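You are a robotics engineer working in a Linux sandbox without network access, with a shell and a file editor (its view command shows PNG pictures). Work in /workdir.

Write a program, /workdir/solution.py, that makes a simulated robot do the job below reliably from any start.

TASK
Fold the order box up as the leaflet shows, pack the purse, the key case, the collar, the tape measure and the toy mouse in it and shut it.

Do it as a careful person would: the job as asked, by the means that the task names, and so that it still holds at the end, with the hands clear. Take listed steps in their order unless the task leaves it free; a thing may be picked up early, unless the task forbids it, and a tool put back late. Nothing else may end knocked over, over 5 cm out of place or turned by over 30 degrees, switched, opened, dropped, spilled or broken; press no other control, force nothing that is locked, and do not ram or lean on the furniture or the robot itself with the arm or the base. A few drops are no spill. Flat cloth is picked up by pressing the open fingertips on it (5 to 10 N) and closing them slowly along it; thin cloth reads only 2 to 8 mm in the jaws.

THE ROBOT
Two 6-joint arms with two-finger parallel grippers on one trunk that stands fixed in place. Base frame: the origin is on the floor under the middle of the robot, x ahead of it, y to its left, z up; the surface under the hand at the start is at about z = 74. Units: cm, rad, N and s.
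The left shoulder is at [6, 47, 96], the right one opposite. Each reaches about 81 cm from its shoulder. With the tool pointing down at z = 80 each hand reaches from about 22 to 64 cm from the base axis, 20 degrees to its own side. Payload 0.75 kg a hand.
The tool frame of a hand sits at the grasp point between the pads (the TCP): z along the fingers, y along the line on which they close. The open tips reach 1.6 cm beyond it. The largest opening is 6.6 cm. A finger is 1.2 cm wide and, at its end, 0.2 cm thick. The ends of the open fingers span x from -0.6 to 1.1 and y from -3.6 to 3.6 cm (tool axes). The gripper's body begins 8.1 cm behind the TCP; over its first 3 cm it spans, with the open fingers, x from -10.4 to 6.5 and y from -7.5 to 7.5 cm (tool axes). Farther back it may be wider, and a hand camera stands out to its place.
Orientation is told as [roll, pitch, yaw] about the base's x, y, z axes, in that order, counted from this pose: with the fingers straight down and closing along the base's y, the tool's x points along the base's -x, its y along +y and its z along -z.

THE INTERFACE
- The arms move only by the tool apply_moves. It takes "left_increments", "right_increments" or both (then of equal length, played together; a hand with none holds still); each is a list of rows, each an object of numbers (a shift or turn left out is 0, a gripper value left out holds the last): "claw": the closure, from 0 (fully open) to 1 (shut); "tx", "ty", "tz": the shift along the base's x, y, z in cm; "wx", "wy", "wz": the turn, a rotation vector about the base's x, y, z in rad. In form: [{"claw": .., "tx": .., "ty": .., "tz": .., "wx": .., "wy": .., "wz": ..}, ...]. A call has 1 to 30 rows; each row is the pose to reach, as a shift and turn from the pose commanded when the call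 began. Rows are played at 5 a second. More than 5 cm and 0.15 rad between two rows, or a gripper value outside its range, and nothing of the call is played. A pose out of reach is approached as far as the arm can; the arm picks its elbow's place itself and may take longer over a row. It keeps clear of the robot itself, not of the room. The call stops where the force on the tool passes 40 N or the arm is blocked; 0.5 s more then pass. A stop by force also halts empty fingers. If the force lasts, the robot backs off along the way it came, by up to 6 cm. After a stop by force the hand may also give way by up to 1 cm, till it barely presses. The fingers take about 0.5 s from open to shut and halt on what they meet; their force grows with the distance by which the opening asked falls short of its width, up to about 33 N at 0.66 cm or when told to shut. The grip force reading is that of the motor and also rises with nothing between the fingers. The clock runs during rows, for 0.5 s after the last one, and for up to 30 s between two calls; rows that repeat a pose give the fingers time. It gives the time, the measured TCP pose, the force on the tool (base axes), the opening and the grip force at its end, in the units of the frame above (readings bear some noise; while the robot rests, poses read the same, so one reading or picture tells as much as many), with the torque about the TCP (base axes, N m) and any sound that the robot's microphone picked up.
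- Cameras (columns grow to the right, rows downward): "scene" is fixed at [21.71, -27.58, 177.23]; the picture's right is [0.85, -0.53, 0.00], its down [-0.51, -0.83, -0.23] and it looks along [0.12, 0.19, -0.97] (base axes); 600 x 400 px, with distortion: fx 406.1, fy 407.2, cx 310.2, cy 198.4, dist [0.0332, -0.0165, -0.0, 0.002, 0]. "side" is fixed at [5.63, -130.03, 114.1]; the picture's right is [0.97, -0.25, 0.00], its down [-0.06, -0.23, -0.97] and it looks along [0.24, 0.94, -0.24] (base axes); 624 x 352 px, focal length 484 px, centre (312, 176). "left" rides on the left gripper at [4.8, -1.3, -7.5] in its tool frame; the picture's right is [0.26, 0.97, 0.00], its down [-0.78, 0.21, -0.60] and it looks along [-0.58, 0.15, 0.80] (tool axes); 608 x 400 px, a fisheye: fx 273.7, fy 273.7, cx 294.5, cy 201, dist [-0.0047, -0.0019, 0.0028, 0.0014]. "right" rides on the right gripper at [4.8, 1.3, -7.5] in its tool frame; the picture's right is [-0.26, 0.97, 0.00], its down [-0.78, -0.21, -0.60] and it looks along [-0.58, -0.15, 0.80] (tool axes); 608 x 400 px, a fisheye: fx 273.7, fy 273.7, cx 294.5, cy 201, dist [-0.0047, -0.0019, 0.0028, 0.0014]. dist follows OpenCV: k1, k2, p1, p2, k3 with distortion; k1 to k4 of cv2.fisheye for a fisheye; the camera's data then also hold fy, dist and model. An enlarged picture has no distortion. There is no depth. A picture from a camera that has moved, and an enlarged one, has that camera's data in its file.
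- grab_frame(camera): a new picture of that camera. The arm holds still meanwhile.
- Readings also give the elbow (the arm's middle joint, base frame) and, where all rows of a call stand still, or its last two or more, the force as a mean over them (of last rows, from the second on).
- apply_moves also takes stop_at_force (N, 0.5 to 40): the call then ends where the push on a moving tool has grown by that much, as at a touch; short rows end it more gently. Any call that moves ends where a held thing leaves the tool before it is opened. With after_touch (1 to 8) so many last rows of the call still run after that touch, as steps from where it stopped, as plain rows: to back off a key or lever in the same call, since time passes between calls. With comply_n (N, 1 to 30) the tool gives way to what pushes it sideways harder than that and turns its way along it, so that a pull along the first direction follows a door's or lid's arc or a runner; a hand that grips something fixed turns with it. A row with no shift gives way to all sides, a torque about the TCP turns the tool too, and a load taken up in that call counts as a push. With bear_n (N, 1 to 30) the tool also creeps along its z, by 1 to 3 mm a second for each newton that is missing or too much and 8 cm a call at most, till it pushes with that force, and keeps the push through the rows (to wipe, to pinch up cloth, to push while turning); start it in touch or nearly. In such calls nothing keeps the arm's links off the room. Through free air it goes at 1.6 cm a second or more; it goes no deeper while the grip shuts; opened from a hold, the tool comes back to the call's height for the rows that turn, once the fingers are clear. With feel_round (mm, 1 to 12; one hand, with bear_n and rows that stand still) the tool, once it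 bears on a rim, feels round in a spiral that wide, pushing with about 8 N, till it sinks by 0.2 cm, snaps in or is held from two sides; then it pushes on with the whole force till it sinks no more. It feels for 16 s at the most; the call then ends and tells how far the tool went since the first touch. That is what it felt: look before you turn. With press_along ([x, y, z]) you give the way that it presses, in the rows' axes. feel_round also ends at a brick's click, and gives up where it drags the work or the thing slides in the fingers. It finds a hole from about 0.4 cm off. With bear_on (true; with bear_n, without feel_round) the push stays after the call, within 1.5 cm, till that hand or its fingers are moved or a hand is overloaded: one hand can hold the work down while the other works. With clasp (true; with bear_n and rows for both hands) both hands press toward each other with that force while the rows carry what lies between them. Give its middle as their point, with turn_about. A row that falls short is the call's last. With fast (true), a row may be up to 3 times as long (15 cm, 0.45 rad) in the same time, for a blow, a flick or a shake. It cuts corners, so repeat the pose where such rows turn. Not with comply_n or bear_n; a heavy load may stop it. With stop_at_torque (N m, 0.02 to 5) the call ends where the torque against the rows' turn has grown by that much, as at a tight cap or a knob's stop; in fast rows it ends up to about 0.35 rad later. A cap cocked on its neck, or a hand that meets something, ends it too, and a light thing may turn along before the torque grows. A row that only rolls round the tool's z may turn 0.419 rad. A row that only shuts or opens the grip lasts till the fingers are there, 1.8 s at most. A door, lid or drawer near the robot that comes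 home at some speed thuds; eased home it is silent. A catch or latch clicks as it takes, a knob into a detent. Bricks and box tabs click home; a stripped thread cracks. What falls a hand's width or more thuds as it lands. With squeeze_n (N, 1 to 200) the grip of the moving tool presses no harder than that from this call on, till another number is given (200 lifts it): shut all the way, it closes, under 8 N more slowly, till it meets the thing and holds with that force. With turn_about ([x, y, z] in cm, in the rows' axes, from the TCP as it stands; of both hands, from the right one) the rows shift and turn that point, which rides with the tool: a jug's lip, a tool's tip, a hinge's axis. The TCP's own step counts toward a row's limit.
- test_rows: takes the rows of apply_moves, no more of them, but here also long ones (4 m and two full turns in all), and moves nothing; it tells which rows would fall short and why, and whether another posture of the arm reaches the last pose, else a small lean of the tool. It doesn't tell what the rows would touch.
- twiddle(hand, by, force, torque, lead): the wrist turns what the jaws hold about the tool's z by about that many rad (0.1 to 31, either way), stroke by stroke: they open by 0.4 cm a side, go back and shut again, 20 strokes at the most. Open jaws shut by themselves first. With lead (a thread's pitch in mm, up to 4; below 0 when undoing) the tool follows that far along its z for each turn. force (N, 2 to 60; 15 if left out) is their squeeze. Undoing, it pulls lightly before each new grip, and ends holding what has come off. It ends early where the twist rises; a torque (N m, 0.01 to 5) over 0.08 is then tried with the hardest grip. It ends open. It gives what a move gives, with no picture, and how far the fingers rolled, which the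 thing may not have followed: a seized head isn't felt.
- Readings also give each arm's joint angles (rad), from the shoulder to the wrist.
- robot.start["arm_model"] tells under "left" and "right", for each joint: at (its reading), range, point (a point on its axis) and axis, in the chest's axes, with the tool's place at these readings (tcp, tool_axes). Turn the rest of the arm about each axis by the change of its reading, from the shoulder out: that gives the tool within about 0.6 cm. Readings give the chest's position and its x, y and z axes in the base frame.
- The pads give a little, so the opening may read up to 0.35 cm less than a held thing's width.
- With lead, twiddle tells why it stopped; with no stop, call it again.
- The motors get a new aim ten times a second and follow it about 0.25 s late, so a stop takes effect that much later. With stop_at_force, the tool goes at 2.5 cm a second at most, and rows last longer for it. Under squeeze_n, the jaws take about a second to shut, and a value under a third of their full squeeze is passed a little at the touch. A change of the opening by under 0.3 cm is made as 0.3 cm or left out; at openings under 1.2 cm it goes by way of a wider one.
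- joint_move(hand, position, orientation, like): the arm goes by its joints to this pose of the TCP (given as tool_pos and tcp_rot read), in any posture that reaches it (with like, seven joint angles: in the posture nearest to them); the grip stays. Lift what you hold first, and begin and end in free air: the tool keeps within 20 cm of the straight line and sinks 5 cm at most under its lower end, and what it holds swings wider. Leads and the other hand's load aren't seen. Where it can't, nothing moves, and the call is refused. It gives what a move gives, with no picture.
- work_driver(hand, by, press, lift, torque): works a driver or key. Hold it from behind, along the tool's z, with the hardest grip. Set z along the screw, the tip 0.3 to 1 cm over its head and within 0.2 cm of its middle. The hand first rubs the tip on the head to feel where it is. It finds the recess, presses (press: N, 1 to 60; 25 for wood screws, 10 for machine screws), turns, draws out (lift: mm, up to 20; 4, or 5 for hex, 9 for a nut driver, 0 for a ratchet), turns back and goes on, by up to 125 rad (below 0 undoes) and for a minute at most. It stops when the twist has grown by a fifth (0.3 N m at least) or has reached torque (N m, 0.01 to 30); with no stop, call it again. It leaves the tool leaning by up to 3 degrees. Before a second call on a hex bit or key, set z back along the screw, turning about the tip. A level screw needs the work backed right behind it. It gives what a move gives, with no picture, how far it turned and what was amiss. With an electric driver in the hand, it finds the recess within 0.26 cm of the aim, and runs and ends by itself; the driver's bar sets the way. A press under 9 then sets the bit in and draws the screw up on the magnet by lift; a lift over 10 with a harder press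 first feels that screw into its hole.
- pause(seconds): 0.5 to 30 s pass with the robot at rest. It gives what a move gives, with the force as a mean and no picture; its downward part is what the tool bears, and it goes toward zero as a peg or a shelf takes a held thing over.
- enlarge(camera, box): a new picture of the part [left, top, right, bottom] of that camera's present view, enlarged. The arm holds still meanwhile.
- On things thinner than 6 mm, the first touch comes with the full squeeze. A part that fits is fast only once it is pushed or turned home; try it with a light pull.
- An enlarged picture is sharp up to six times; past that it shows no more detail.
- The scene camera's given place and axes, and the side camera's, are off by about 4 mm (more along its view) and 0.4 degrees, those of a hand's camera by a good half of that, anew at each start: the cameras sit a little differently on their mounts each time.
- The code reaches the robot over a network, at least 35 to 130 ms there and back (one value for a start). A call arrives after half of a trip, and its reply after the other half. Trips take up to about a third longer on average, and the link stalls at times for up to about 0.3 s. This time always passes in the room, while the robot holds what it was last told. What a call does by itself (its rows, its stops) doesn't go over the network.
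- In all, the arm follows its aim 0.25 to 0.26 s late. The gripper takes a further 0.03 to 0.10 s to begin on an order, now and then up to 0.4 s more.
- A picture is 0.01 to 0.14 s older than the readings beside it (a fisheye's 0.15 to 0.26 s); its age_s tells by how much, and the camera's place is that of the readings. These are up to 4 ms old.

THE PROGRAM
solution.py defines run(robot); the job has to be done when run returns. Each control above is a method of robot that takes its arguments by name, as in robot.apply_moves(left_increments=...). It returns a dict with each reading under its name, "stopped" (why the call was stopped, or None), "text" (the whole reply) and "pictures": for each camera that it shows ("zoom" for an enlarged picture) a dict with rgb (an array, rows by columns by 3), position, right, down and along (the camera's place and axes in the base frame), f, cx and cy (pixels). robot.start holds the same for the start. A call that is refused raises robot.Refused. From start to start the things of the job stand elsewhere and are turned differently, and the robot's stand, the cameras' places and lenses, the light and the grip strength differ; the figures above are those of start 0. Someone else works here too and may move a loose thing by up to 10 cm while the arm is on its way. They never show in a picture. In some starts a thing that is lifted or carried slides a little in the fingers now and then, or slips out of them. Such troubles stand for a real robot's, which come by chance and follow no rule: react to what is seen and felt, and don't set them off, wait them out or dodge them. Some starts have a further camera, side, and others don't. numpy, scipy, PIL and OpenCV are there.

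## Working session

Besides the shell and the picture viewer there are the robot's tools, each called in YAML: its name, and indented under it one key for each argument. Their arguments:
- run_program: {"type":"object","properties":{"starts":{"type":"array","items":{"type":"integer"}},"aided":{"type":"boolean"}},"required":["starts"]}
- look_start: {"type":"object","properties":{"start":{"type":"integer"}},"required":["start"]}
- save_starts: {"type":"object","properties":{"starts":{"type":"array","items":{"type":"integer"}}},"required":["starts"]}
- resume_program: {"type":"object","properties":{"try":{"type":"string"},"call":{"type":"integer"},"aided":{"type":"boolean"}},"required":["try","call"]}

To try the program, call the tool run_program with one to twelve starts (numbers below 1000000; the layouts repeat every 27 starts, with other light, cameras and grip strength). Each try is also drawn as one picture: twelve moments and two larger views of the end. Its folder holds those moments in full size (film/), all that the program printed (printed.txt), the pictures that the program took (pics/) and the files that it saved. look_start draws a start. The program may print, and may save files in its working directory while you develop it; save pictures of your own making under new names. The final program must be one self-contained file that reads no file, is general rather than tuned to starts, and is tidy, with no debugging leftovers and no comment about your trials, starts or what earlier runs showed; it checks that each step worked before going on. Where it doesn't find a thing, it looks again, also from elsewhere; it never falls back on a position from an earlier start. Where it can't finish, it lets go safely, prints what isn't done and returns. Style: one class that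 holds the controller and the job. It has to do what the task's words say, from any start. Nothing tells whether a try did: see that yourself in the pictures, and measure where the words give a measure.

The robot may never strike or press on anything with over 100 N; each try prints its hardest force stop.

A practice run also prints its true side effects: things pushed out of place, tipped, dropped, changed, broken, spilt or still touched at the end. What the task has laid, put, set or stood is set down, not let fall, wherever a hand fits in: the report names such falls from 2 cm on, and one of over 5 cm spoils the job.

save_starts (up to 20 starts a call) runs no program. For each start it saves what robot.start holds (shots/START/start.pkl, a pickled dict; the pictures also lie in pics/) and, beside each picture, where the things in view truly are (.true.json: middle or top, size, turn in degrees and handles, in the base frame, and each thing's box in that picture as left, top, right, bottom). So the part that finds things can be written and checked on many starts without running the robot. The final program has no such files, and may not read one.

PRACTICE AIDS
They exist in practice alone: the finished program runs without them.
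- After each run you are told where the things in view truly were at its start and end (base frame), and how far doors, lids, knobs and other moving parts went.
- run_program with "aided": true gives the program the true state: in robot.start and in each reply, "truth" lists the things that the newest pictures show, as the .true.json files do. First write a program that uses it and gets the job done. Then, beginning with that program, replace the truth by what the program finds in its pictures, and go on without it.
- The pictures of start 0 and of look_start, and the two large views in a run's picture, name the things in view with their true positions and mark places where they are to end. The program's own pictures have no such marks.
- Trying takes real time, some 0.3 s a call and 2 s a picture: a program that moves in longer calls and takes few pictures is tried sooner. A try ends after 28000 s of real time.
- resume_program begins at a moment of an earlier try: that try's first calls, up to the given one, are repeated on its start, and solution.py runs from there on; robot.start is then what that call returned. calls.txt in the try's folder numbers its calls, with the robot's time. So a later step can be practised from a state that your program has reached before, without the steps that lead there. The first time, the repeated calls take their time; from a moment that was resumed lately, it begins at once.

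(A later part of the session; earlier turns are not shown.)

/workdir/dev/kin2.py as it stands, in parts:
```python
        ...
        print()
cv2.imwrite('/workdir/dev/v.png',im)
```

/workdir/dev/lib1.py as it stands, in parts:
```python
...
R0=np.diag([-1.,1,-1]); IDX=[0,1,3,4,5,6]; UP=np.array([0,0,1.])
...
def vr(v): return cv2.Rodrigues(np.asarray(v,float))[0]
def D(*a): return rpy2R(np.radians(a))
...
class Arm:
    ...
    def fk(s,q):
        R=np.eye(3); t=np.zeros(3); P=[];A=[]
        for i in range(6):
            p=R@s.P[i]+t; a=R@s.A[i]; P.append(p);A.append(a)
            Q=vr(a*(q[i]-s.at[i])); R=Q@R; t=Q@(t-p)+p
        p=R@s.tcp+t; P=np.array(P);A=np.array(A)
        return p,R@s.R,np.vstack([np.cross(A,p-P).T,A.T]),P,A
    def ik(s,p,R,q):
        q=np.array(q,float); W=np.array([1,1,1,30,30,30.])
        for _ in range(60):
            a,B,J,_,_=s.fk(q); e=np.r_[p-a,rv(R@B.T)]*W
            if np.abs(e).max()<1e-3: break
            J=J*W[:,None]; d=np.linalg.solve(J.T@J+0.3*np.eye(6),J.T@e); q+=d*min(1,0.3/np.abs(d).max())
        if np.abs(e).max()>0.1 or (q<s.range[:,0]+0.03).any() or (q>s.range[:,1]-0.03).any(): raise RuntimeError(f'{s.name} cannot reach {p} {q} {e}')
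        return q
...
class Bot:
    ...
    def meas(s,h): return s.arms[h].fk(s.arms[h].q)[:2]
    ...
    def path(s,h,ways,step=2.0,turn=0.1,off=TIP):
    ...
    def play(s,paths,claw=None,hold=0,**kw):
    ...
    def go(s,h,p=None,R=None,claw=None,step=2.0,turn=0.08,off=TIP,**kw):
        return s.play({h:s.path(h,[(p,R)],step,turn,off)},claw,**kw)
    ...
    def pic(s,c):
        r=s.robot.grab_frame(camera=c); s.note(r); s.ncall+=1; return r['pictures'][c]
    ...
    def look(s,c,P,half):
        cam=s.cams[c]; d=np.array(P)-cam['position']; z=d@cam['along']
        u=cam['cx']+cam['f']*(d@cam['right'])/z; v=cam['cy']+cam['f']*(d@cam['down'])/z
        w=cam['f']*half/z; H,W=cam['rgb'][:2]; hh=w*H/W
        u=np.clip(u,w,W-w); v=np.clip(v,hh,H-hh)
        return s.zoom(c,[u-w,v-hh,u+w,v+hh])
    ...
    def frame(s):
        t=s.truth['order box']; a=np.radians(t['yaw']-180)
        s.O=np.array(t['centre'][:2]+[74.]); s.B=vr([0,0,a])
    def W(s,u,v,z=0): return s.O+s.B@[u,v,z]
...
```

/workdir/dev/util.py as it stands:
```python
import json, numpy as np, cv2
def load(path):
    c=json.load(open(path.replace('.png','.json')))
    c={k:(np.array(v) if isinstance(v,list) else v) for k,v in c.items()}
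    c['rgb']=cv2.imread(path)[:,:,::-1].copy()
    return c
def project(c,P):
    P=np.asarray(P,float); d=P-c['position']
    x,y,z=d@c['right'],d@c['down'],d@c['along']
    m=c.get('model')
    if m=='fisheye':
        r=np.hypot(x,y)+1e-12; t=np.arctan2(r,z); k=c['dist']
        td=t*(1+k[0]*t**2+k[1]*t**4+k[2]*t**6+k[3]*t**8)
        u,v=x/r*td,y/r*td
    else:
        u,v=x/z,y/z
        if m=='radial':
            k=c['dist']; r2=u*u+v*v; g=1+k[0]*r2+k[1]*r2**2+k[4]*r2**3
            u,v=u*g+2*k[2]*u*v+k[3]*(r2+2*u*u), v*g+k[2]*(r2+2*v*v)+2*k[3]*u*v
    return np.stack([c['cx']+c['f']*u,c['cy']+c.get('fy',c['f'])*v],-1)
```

```bash
cd /workdir; cat shots/23/pics/000_scene.true.json | head -c 2500; echo; cat > dev/lay.py <<'EOF'
import json,glob,numpy as np,cv2,sys
sys.path.insert(0,'dev')
from util import *
tiles=[]
for s in range(27):
    T={}
    for f in glob.glob(f'shots/{s}/pics/*.true.json'):
        j=json.load(open(f))
        for t in (j if isinstance(j,list) else j.get('things',[])): T[t['name']]=t
    c=load(f'shots/{s}/pics/000_scene.png')
    k=2.6; ys=np.arange(55,-70,-1/k); xs=np.arange(85,10,-1/k)
    P=np.stack(np.broadcast_arrays(xs[:,None],ys[None,:],74.),-1); uv=project(c,P).astype('f4')
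    im=cv2.remap(c['rgb'][:,:,::-1],uv[...,0],uv[...,1],cv2.INTER_LINEAR)
    px=lambda p:(int((55-p[1])*k),int((85-p[0])*k))
    for n,col in (('purse',(255,0,0)),('key case',(0,255,0)),('collar',(0,0,255)),('tape measure',(0,255,255)),('toy mouse',(255,0,255))):
        if n in T: cv2.circle(im,px(T[n]['centre']),8,col,1)
    cv2.drawMarker(im,px((38,0)),(0,0,255),cv2.MARKER_CROSS,10)
    cv2.putText(im,str(s),(3,14),0,0.5,(0,0,255),2); tiles.append(im)
tiles+= [tiles[0]*0]*3
cv2.imwrite('dev/v.png',np.vstack([np.hstack(tiles[i:i+5]) for i in range(0,30,5)]))
EOF
python3 dev/lay.py
```

```text
{"time_s": 0.0, "things": [{"name": "order box", "centre": [45.0, -1.7, 74.1], "size": [18.2, 16.9, 0.2], "yaw": -180.0, "tilt": 0, "foot_top_z": [74.0, 74.2], "box": [282, 102, 372, 186]}, {"name": "purse", "centre": [48.9, 27.1, 74.9], "size": [5.0, 4.2, 1.9], "yaw": 50.0, "tilt": 0, "foot_top_z": [74.0, 75.9], "box": [229, 194, 249, 212]}, {"name": "order box inside", "top": [45.0, -1.9, 74.2], "size": [15.6, 13.6], "yaw": -180.0}, {"name": "key case", "centre": [32.9, 24.2, 74.9], "size": [5.6, 3.0, 1.8], "yaw": -98.0, "tilt": 0, "foot_top_z": [74.0, 75.8], "box": [278, 229, 300, 249]}, {"name": "collar", "centre": [24.9, 24.8, 74.8], "size": [4.2, 4.0, 1.7], "yaw": 130.0, "tilt": 0, "foot_top_z": [74.0, 75.7], "box": [301, 255, 317, 272]}, {"name": "tape measure", "centre": [40.2, 25.7, 74.8], "size": [4.6, 4.1, 1.7], "yaw": 151.0, "tilt": 0, "foot_top_z": [74.0, 75.7], "box": [258, 213, 273, 231]}, {"name": "toy mouse", "centre": [58.0, 17.0, 74.9], "size": [4.7, 2.7, 1.9], "yaw": 175.0, "tilt": 0, "foot_top_z": [74.0, 75.9], "box": [239, 146, 252, 163]}, {"name": "brass s type", "centre": [44.8, 35.0, 75.1], "size": [1.4, 1.8, 2.3], "yaw": -90.0, "tilt": 0, "foot_top_z":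 [74.0, 76.3], "box": [223, 230, 232, 240]}, {"name": "brass e type", "centre": [36.8, 35.0, 75.1], "size": [1.3, 1.8, 2.3], "yaw": -90.0, "tilt": 0, "foot_top_z": [74.0, 76.3], "box": [243, 252, 253, 261]}, {"name": "type holder", "centre": [42.8, 54.5, 76.0], "size": [19.4, 6.8, 4.0], "yaw": -90.0, "tilt": 0, "foot_top_z": [74.0, 78.0], "box": [136, 265, 213, 333]}, {"name": "brass h type", "centre": [28.8, 40.5, 75.1], "size": [1.7, 1.8, 2.3], "yaw": -90.0, "tilt": 0, "foot_top_z": [74.0, 76.3], "box": [248, 290, 258, 300]}, {"name": "brass paw type", "centre": [28.8, 35.0, 75.1], "size": [2.0, 1.8, 2.3], "yaw": -90.0, "tilt": 0, "foot_top_z": [74.0, 76.3], "box": [264, 274, 275, 285]}, {"name": "thumb nut", "centre": [28.8, 49.0, 74.8], "size": [2.7, 2.7, 1.6], "yaw": -90.0, "tilt": 0, "foot_top_z": [74.0, 75.6], "box": [222, 314, 233, 326]}, {"name": "type leaflet", "centre": [66.7, 54.0, 87.3], "size": [42.0, 19.3, 26.5], "yaw": -90.0, "tilt": 0, "foot_top_z": [74.0, 100.5], "box": [-3, 117, 203, 313]}, {"name": "order box right side", "centre": [33.2, -1.7, 74.1], "moves": "turns", "axis": [0.0, 1.0, 0.0], "pivot": [35.9, -1.7, 74.1], "now": 0.0, "shut_open": [90.0, 0.0], "box": [329, 145, 385, 199]}, {"name": "end stop", "centre": [28.8, 58.2, 74.7], "size": [4.2, 1.8, 1.4], 
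```

View /workdir/dev/v.png

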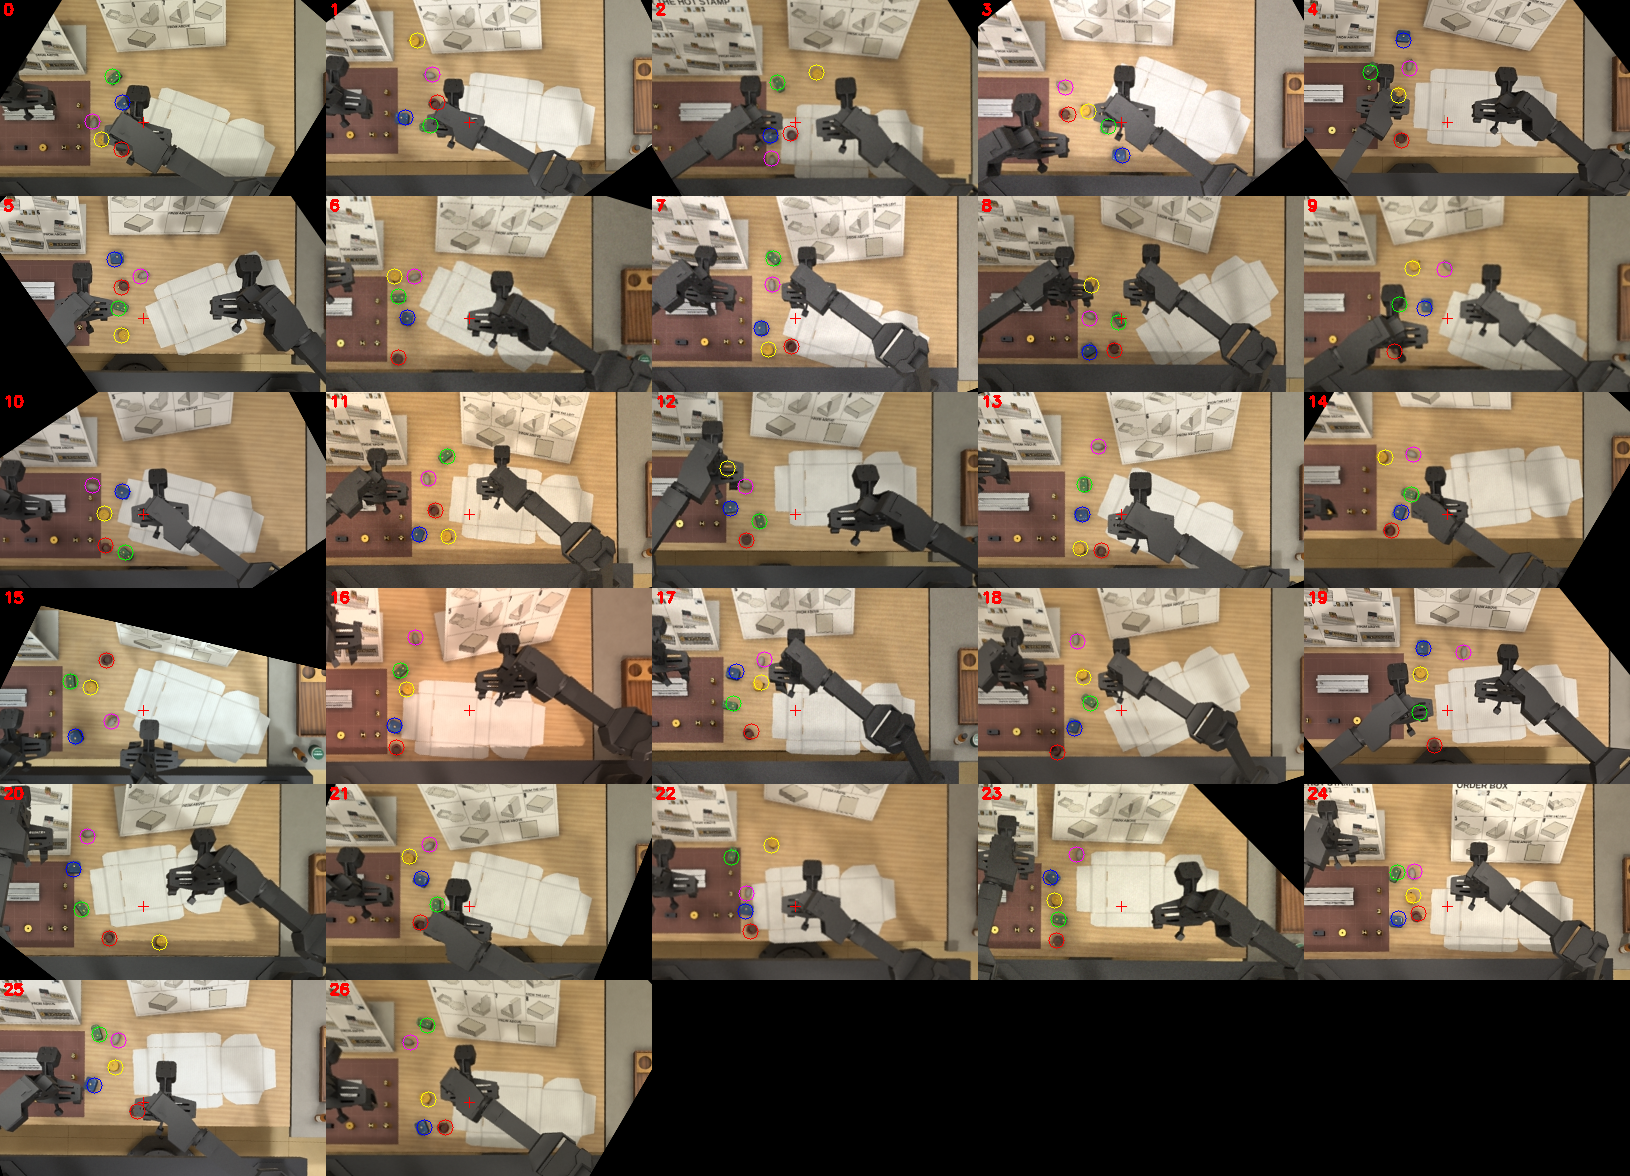

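View /workdir/dev/blank.png

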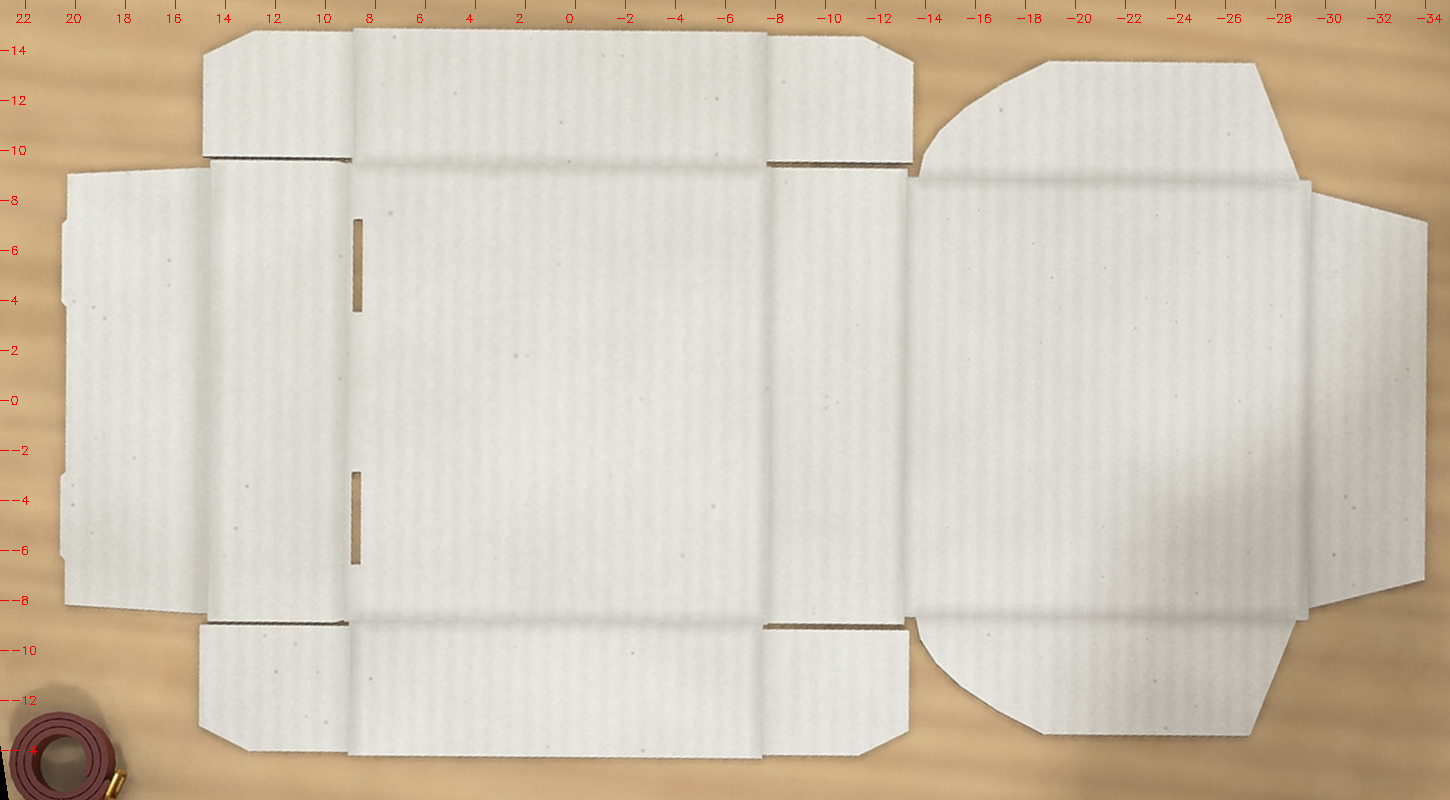

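```bash
cd /workdir; python3 - <<'EOF'
import json,glob,numpy as np
for s in range(27):
    T={}
    for f in glob.glob(f'shots/{s}/pics/*.true.json'):
        for t in json.load(open(f))['things']: T[t['name']]=t
    b=T.get('order box'); 
    ty=[t['centre'][:2] for n,t in T.items() if 'brass' in n or 'nut' in n]
    it=[T[n]['centre'][:2] for n in ('purse','key case','collar','tape measure','toy mouse') if n in T]
    print(s,b['centre'][:2],round((b['yaw'])%360-180),'types ymin',min([t[1] for t in ty],default=None),'xmin',min([t[0] for t in ty],default=None),'items',[(round(a),round(c)) for a,c in it])
EOF
cat shots/23/pics/000_left.json; cat shots/23/pics/000_scene.json
```

```text
0 [34.2, -14.9] -20 types ymin 25.0 xmin 28.8 items [(46, 8), (56, 12), (28, 8), (31, 16), (38, 20)]
1 [41.8, -13.6] -8 types ymin 30.0 xmin 33.8 items [(40, 24), (37, 15), (45, 12), (70, 20), (56, 14)]
2 [31.0, -14.0] -2 types ymin 15.0 xmin 28.8 items [(33, 10), (53, 7), (34, 2), (57, -8), (24, 9)]
3 [45.4, -16.3] -22 types ymin 30.0 xmin 28.8 items [(25, -1), (36, 5), (41, 20), (42, 12), (52, 22)]
4 [42.6, -7.2] -3 types ymin 30.0 xmin 33.8 items [(70, 17), (57, 30), (31, 17), (48, 18), (59, 14)]
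5 [41.1, -21.2] 21 types ymin 25.0 xmin 33.8 items [(60, 11), (42, 9), (50, 8), (31, 8), (54, 1)]
6 [42.3, -2.1] -26 types ymin 35.0 xmin 28.8 items [(38, 24), (46, 27), (23, 27), (54, 28), (54, 21)]
7 [34.5, -16.6] -17 types ymin 20.0 xmin 28.8 items [(34, 13), (61, 8), (27, 1), (26, 10), (51, 9)]
8 [35.6, -26.8] 31 types ymin 20.0 xmin 28.8 items [(25, 12), (36, 1), (26, 2), (51, 12), (38, 12)]
9 [32.7, -17.2] -20 types ymin None xmin None items [(42, 8), (43, 18), (25, 20), (57, 13), (57, 1)]
10 [39.5, -10.9] -14 types ymin 20.0 xmin 28.8 items [(47, 8), (23, 7), (26, 15), (38, 15), (49, 20)]
11 [42.0, -13.2] -6 types ymin 25.0 xmin 28.8 items [(30, 19), (60, 8), (40, 13), (29, 8), (52, 15)]
12 [48.0, -11.8] 1 types ymin 30.0 xmin 33.8 items [(40, 25), (35, 14), (28, 19), (56, 26), (49, 19)]
13 [38.3, -12.3] -23 types ymin 25.0 xmin 28.8 items [(38, 15), (50, 14), (24, 8), (25, 15), (64, 8)]
14 [47.9, -17.3] 6 types ymin 30.0 xmin 38.8 items [(39, 18), (46, 14), (32, 21), (60, 24), (61, 13)]
15 [39.4, -13.5] -20 types ymin 35.0 xmin 28.8 items [(28, 26), (49, 28), (57, 14), (47, 20), (34, 12)]
16 [35.0, 6.0] -4 types ymin None xmin None items [(32, 28), (53, 26), (24, 28), (46, 24), (66, 20)]
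17 [36.7, -12.0] -1 types ymin 30.0 xmin 33.8 items [(53, 22), (41, 24), (30, 17), (48, 13), (58, 12)]
18 [37.7, -15.0] 26 types ymin 25.0 xmin 28.8 items [(31, 18), (41, 12), (22, 25), (50, 14), (64, 17)]
19 [40.3, -15.5] 4 types ymin 20.0 xmin 33.8 items [(62, 9), (37, 10), (24, 5), (52, 10), (60, -6)]
20 [45.4, 0.0] 7 types ymin 30.0 xmin 28.8 items [(52, 27), (37, 24), (26, 13), (24, -6), (65, 21)]
21 [43.3, -11.5] -14 types ymin 30.0 xmin 33.8 items [(49, 18), (39, 12), (32, 19), (57, 23), (62, 15)]
22 [38.1, -2.8] 3 types ymin 25.0 xmin 33.8 items [(36, 19), (57, 24), (28, 17), (61, 9), (43, 18)]
23 [45.0, -1.7] 0 types ymin 35.0 xmin 28.8 items [(49, 27), (33, 24), (25, 25), (40, 26), (58, 17)]
24 [36.3, -14.3] -3 types ymin 25.0 xmin 36.8 items [(33, 19), (51, 19), (35, 11), (42, 13), (52, 12)]
25 [49.9, -16.8] 2 types ymin 25.0 xmin 38.8 items [(44, 19), (64, 17), (34, 2), (51, 10), (62, 9)]
26 [35.2, -14.2] -3 types ymin None xmin None items [(28, 17), (68, 16), (28, 9), (39, 16), (61, 23)]
{"position": [37.99, 39.81, 105.48], "right": [-0.2542, 0.9672, 0.0056], "down": [0.7817, 0.202, 0.59], "along": [0.5695, 0.1543, -0.8073], "f": 273.7, "cx": 294.5, "cy": 201.0, "fy": 273.7, "dist": [-0.0047, -0.0019, 0.0028, 0.0014], "model": "fisheye", "age_s": 0.236}{"position": [17.79, 30.63, 178.98], "right": [-0.705, -0.7092, 0.0], "down": [-0.6878, 0.6837, -0.2441], "along": [0.1731, -0.1721, -0.9698], "f": 402.4, "cx": 310.2, "cy": 198.4, "fy": 403.4, "dist": [0.0332, -0.0165, -0.0, 0.002, 0], "model": "radial", "age_s": 0.076}
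```

```bash
cd /workdir; python3 - <<'EOF'
import cv2,numpy as np,pickle
im=cv2.imread('dev/blank.png'); m=((im[...,0].astype(float)/im[...,2].clip(1)>0.8)&(im[...,1]>110)).astype('u1')
m=cv2.morphologyEx(m,cv2.MORPH_CLOSE,np.ones((3,3)))
c=max(cv2.findContours(m,cv2.RETR_EXTERNAL,cv2.CHAIN_APPROX_NONE)[0],key=len)
p=cv2.approxPolyDP(c,1.6,True)[:,0].astype(float)
v=(575-p[:,0])/25-0.68; u=(400-p[:,1])/25-0.29
a=np.radians(-0.36); u,v=u*np.cos(a)+v*np.sin(a),v*np.cos(a)-u*np.sin(a)
print([(round(x,2),round(y,2)) for x,y in zip(u.tolist(),v.tolist())])
s=pickle.load(open('shots/22/start.pkl','rb'))
np.set_printoptions(precision=3,suppress=True)
for k,v in s['arm_model']['left'].items(): print(k,np.array(v))
print(s.keys())
EOF
cat > dev/e7.py <<'EOF'
def jgo(b,h,p,R):
    a=b.arms[h]; az=np.arctan2(p[1]-a.P[0][1],p[0]-a.P[0][0]); best=None
    for roll in (-2,0,2):
        try: q=a.ik(p,R,[az,0.3,1.3,0,1.4,roll]) 
        except RuntimeError: continue
        if abs(q[3])<1.7 and q[4]>0 and (best is None or abs(q[5])<abs(best[5])): best=q
    if best is None: print('no ik',h,p); return False
    n=int(np.ceil(max(np.abs(best-a.q).max()/0.07,np.linalg.norm(p-b.meas(h)[0])/3)))+1
    b.play({h:[a.fk(a.q+(best-a.q)*(i+1)/n)[:2] for i in range(n)]}); return True
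def run(robot):
    b=Bot(robot); log=[]
    print({h:a.at for h,a in b.arms.items()})
    park={'left':np.array([30,50,104.]),'right':np.array([28,-56,104.])}
    for h in park: b.go(h,park[h],step=4)
    c=b.pic('scene'); log.append(('scene',None,c)); b.frame()
    log.append(('scene',None,b.look('scene',b.W(0,-7),42)))
    for h,sg in (('left',1),('right',-1)):
        for (x,y,z,lean,yaw) in [(32,6,90,0,0),(32,6,90,0,-70*sg),(32,6,90,0,70*sg),(42,8,88,0,-150*sg),(44,3,88,25,-90*sg),(44,3,88,25,0),(30,0,88,25,90*sg),(30,0,88,40,-90*sg),(28,16,86,0,-90*sg),(28,16,86,-15,-60*sg),(40,-6,88,35,-170*sg),(32,6,90,0,0)]:
            p=np.array([x,y*sg-(4 if sg<0 else 0),z]); R=vr([-sg*np.radians(lean),0,0])@D(0,0,yaw)
            if not jgo(b,h,p,R): continue
            c=b.pic(h); log.append((h,(b.arms[h].q.copy(),b.arms[h].sign.copy(),dict((k,v) for k,v in b.r.items() if k.startswith(h))),c))
        jgo(b,h,park[h],R0)
    pickle.dump(dict(log=log,O=b.O,B=b.B,model=robot.start['arm_model']),open('cal.pkl','wb'))
EOF
cat dev/lib1.py dev/e7.py > solution.py
```

```text
[(8.59, 19.69), (6.87, 19.68), (6.67, 19.88), (3.59, 19.9), (3.35, 19.7), (-3.25, 19.7), (-3.5, 19.9), (-6.58, 19.88), (-6.81, 19.68), (-8.53, 19.67), (-8.9, 14.02), (-9.3, 13.94), (-9.46, 14.3), (-13.38, 14.28), (-14.37, 12.35), (-14.38, 8.39), (-14.54, 8.27), (-14.56, -8.17), (-14.4, -8.37), (-14.41, -12.09), (-13.4, -14.08), (-9.4, -14.06), (-9.4, -8.3), (-9.24, -8.26), (-9.16, -8.46), (-9.16, -13.86), (-8.88, -13.94), (-8.88, -14.3), (-8.96, -14.38), (-9.92, -14.62), (-10.64, -15.11), (-11.63, -16.15), (-12.66, -17.76), (-13.53, -19.49), (-13.52, -27.69), (-8.9, -29.58), (-8.9, -29.9), (-8.78, -30.06), (-8.38, -30.13), (-7.19, -34.69), (6.97, -34.72), (7.17, -34.32), (8.22, -30.15), (8.62, -30.07), (8.7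, -29.67), (8.9, -29.5), (13.36, -27.76), (13.39, -19.52), (12.42, -17.56), (11.53, -16.21), (10.49, -15.09), (9.6, -14.54), (8.8, -14.38), (8.72, -14.11), (8.8, -13.9), (9.04, -13.9), (9.05, -9.78), (9.08, -8.42), (9.16, -8.26), (9.32, -8.3), (9.32, -14.1), (13.28, -14.12), (14.35, -12.07), (14.32, -8.35), (14.48, -8.19), (14.56, 5.17), (14.54, 8.25), (14.38, 8.49), (14.43, 12.17), (13.38, 14.28), (9.46, 14.3), (9.34, 13.94), (8.94, 14.02), (8.67, 19.53)]
at [0.349 0.071 0.    1.714 0.    1.367 0.346]
range [[-3.054  3.054]
 [-1.815  1.222]
 [ 0.     0.   ]
 [ 0.035  3.107]
 [-3.054  3.054]
 [-1.833  2.199]
 [-3.054  3.054]]
point [[ 6.   47.   -4.81]
 [ 6.   47.    0.  ]
 [ 6.   47.    0.  ]
 [13.59 44.23 29.5 ]
 [31.95 37.54 25.25]
 [41.14 34.2  23.12]
 [41.03 34.23 12.65]]
axis [[ 0.     0.    -1.   ]
 [ 0.342  0.94   0.   ]
 [ 0.     0.     0.   ]
 [ 0.342  0.94   0.   ]
 [-0.918  0.335  0.213]
 [ 0.342  0.94  -0.   ]
 [ 0.01  -0.003  1.   ]]
slides [False False False False False False False]
tcp [40.94 34.27  3.15]
tool_axes [[-1.     0.002  0.009]
 [ 0.002  1.     0.003]
 [-0.009  0.003 -1.   ]]
dict_keys(['stopped', 'text', 'time', 'left_tool_pos', 'left_tcp_rot', 'left_ft_force', 'left_torque', 'left_grip_width', 'left_grip_force', 'left_joint angles', 'left_elbow', 'right_tool_pos', 'right_tcp_rot', 'right_ft_force', 'right_torque', 'right_grip_width', 'right_grip_force', 'right_joint angles', 'right_elbow', 'chest position', 'chest axes', 'pictures', 'arm_model'])
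```

run_program:
  starts: [22,4]
  aided: true

```text
start 22: the program ran to its end; ended at 185 s after 66 calls; force stops 0; side effects: none; picture: runs/018_start22/film.png
truly, at the start (base frame, cm): order box middle [38.1, -2.8, 74.1], turned -177.0 degrees; purse middle [35.9, 19.2, 75.1], turned 79.0 degrees; order box inside top [38.1, -2.9, 74.2], turned -177.0 degrees; key case middle [56.8, 24.5, 74.9], turned 167.0 degrees; collar middle [28.4, 17.1, 75.0], turned 121.0 degrees; tape measure middle [61.3, 9.1, 74.8], turned -179.0 degrees; toy mouse middle [42.7, 18.5, 75.0], turned -14.0 degrees; brass h type middle [33.8, 30.5, 75.1], turned -90.0 degrees; thumb nut middle [33.8, 39.0, 74.8], turned -90.0 degrees; brass e type middle [41.8, 25.0, 75.1], turned -90.0 degrees; brass paw type middle [33.8, 25.0, 75.1], turned -90.0 degrees; brass s type middle [49.8, 25.0, 75.1], turned -90.0 degrees; type holder middle [47.8, 44.5, 76.0], turned -90.0 degrees; order box right side middle [26.3, -3.4, 74.1], turned to 0.0 degrees (shut 90.0, open 0.0); order box front wall middle [37.5, 8.4, 74.1], turned to -0.0 degrees (shut 90.0, open 0.0); order box back wall middle [38.7, -13.9, 74.1], turned to -0.0 degrees (shut 90.0, open 0.0)
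truly, at the end (base frame, cm): order box middle [38.1, -2.8, 74.1], turned -177.0 degrees; purse middle [35.9, 19.2, 75.1], turned 79.0 degrees; order box inside top [38.1, -2.9, 74.2], turned -177.0 degrees; key case middle [56.8, 24.5, 74.9], turned 167.0 degrees; collar middle [28.4, 17.1, 75.0], turned 121.0 degrees; tape measure middle [61.3, 9.1, 74.8], turned -179.0 degrees; toy mouse middle [42.7, 18.5, 75.0], turned -14.0 degrees; oil bottle middle [27.3, -68.3, 77.9], turned -90.0 degrees; end stop middle [33.8, 48.2, 74.7], turned -90.0 degrees; thumb nut middle [33.8, 39.0, 74.8], turned -90.0 degrees; dubbin tin middle [27.3, -75.5, 75.4], turned -90.0 degrees; type holder middle [47.8, 44.5, 76.0], turned -90.0 degrees; brass h type middle [33.8, 30.5, 75.1], turned -90.0 degrees; order box lid flap middle [39.9, -35.1, 74.1], turned to 0.0 degrees (shut 90.0, open 0.0); brass paw type middle [33.8, 25.0, 75.1], turned -90.0 degrees; brass e type middle [41.8, 25.0, 75.1], turned -90.0 degrees
truly, parts that move: order box right side turns from 90 (shut) to 0 (open) degrees: 0 at the start, 0 to 0 on the way, 0 at the end; order box front wall turns from 90 (shut) to 0 (open) degrees: -0 at the start, -0 to -0 on the way, -0 at the end; order box back wall turns from 90 (shut) to 0 (open) degrees: -0 at the start, -0 to -0 on the way, -0 at the end; order box right front ear turns from 90 (shut) to 0 (open) degrees: -0 at the start, -0 to -0 on the way, -0 at the end; order box wall top turns from 90 (shut) to 0 (open) degrees: -0 at the start, -0 to -0 on the way, -0 at the end; order box right back ear turns from 90 (shut) to 0 (open) degrees: 0 at the start, 0 to 0 on the way, 0 at the end; order box left side turns from 90 (shut) to 0 (open) degrees: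 -0 at the start, -0 to -0 on the way, -0 at the end; order box inner wall turns from 90 (shut) to 0 (open) degrees: -0 at the start, -0 to -0 on the way, -0 at the end
{'left': array([0.35, 0.07, 1.71, 0.  , 1.37, 0.35]), 'right': array([0.99, 0.71, 0.67, 0.  , 1.77, 0.99])}

start 4: the program ran to its end; ended at 185 s after 66 calls; force stops 0; side effects: none; picture: runs/018_start4/film.png
truly, at the start (base frame, cm): order box middle [42.6, -7.2, 74.1], turned 177.0 degrees; purse middle [69.6, 16.9, 74.9], turned -94.0 degrees; order box inside top [42.6, -7.3, 74.2], turned 177.0 degrees; key case middle [57.1, 29.5, 74.9], turned 137.0 degrees; collar middle [30.9, 17.4, 74.8], turned 144.0 degrees; tape measure middle [48.4, 18.5, 74.8], turned -140.0 degrees; toy mouse middle [58.8, 14.4, 74.9], turned -17.0 degrees; brass paw type middle [33.8, 30.0, 75.1], turned -90.0 degrees; brass e type middle [41.8, 30.0, 75.1], turned -90.0 degrees; brass h type middle [33.8, 35.5, 75.1], turned -90.0 degrees; brass s type middle [49.8, 30.0, 75.1], turned -90.0 degrees; order box right side middle [30.8, -6.6, 74.1], turned to 0.0 degrees (shut 90.0, open 0.0); thumb nut middle [33.8, 44.0, 74.8], turned -90.0 degrees; order box right front ear middle [31.4, 4.5, 74.1], turned to -0.0 degrees (shut 90.0, open 0.0); order box front wall middle [43.2, 4.0, 74.1], turned to -0.0 degrees (shut 90.0, open 0.0); order box wall top middle [43.3, 6.9, 74.1], turned to -0.0 degrees (shut 90.0, open 0.0)
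truly, at the end (base frame, cm): order box middle [42.6, -7.2, 74.1], turned 177.0 degrees; purse middle [69.6, 16.9, 74.9], turned -94.0 degrees; order box inside top [42.6, -7.3, 74.2], turned 177.0 degrees; key case middle [57.1, 29.5, 74.9], turned 137.0 degrees; collar middle [30.9, 17.4, 74.8], turned 144.0 degrees; tape measure middle [48.4, 18.5, 74.8], turned -140.0 degrees; toy mouse middle [58.8, 14.4, 74.9], turned -17.0 degrees; oil bottle middle [27.3, -63.3, 77.9], turned -90.0 degrees; end stop middle [33.8, 53.2, 74.7], turned -90.0 degrees; thumb nut middle [33.8, 44.0, 74.8], turned -90.0 degrees; dubbin tin middle [27.3, -70.5, 75.4], turned -90.0 degrees; brass h type middle [33.8, 35.5, 75.1], turned -90.0 degrees; type holder middle [47.8, 49.5, 76.0], turned -90.0 degrees; brass paw type middle [33.8, 30.0, 75.1], turned -90.0 degrees; order box lid flap middle [41.0, -39.5, 74.1], turned to 0.0 degrees (shut 90.0, open 0.0); brass e type middle [41.8, 30.0, 75.1], turned -90.0 degrees
truly, parts that move: order box right side turns from 90 (shut) to 0 (open) degrees: 0 at the start, 0 to 0 on the way, 0 at the end; order box right front ear turns from 90 (shut) to 0 (open) degrees: -0 at the start, -0 to -0 on the way, -0 at the end; order box front wall turns from 90 (shut) to 0 (open) degrees: -0 at the start, -0 to -0 on the way, -0 at the end; order box wall top turns from 90 (shut) to 0 (open) degrees: -0 at the start, -0 to -0 on the way, -0 at the end; order box right back ear turns from 90 (shut) to 0 (open) degrees: 0 at the start, 0 to 0 on the way, 0 at the end; order box back wall turns from 90 (shut) to 0 (open) degrees: -0 at the start, -0 to -0 on the way, -0 at the end; order box inner wall turns from 90 (shut) to 0 (open) degrees: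 -0 at the start, -0 to -0 on the way, -0 at the end; order box lid flap turns from 90 (shut) to 0 (open) degrees: 0 at the start, 0 to 0 on the way, 0 at the end
{'left': array([ 0.56,  0.03,  1.75, -0.  ,  1.37,  0.55]), 'right': array([0.97, 0.63, 0.73, 0.  , 1.79, 0.97])}
```

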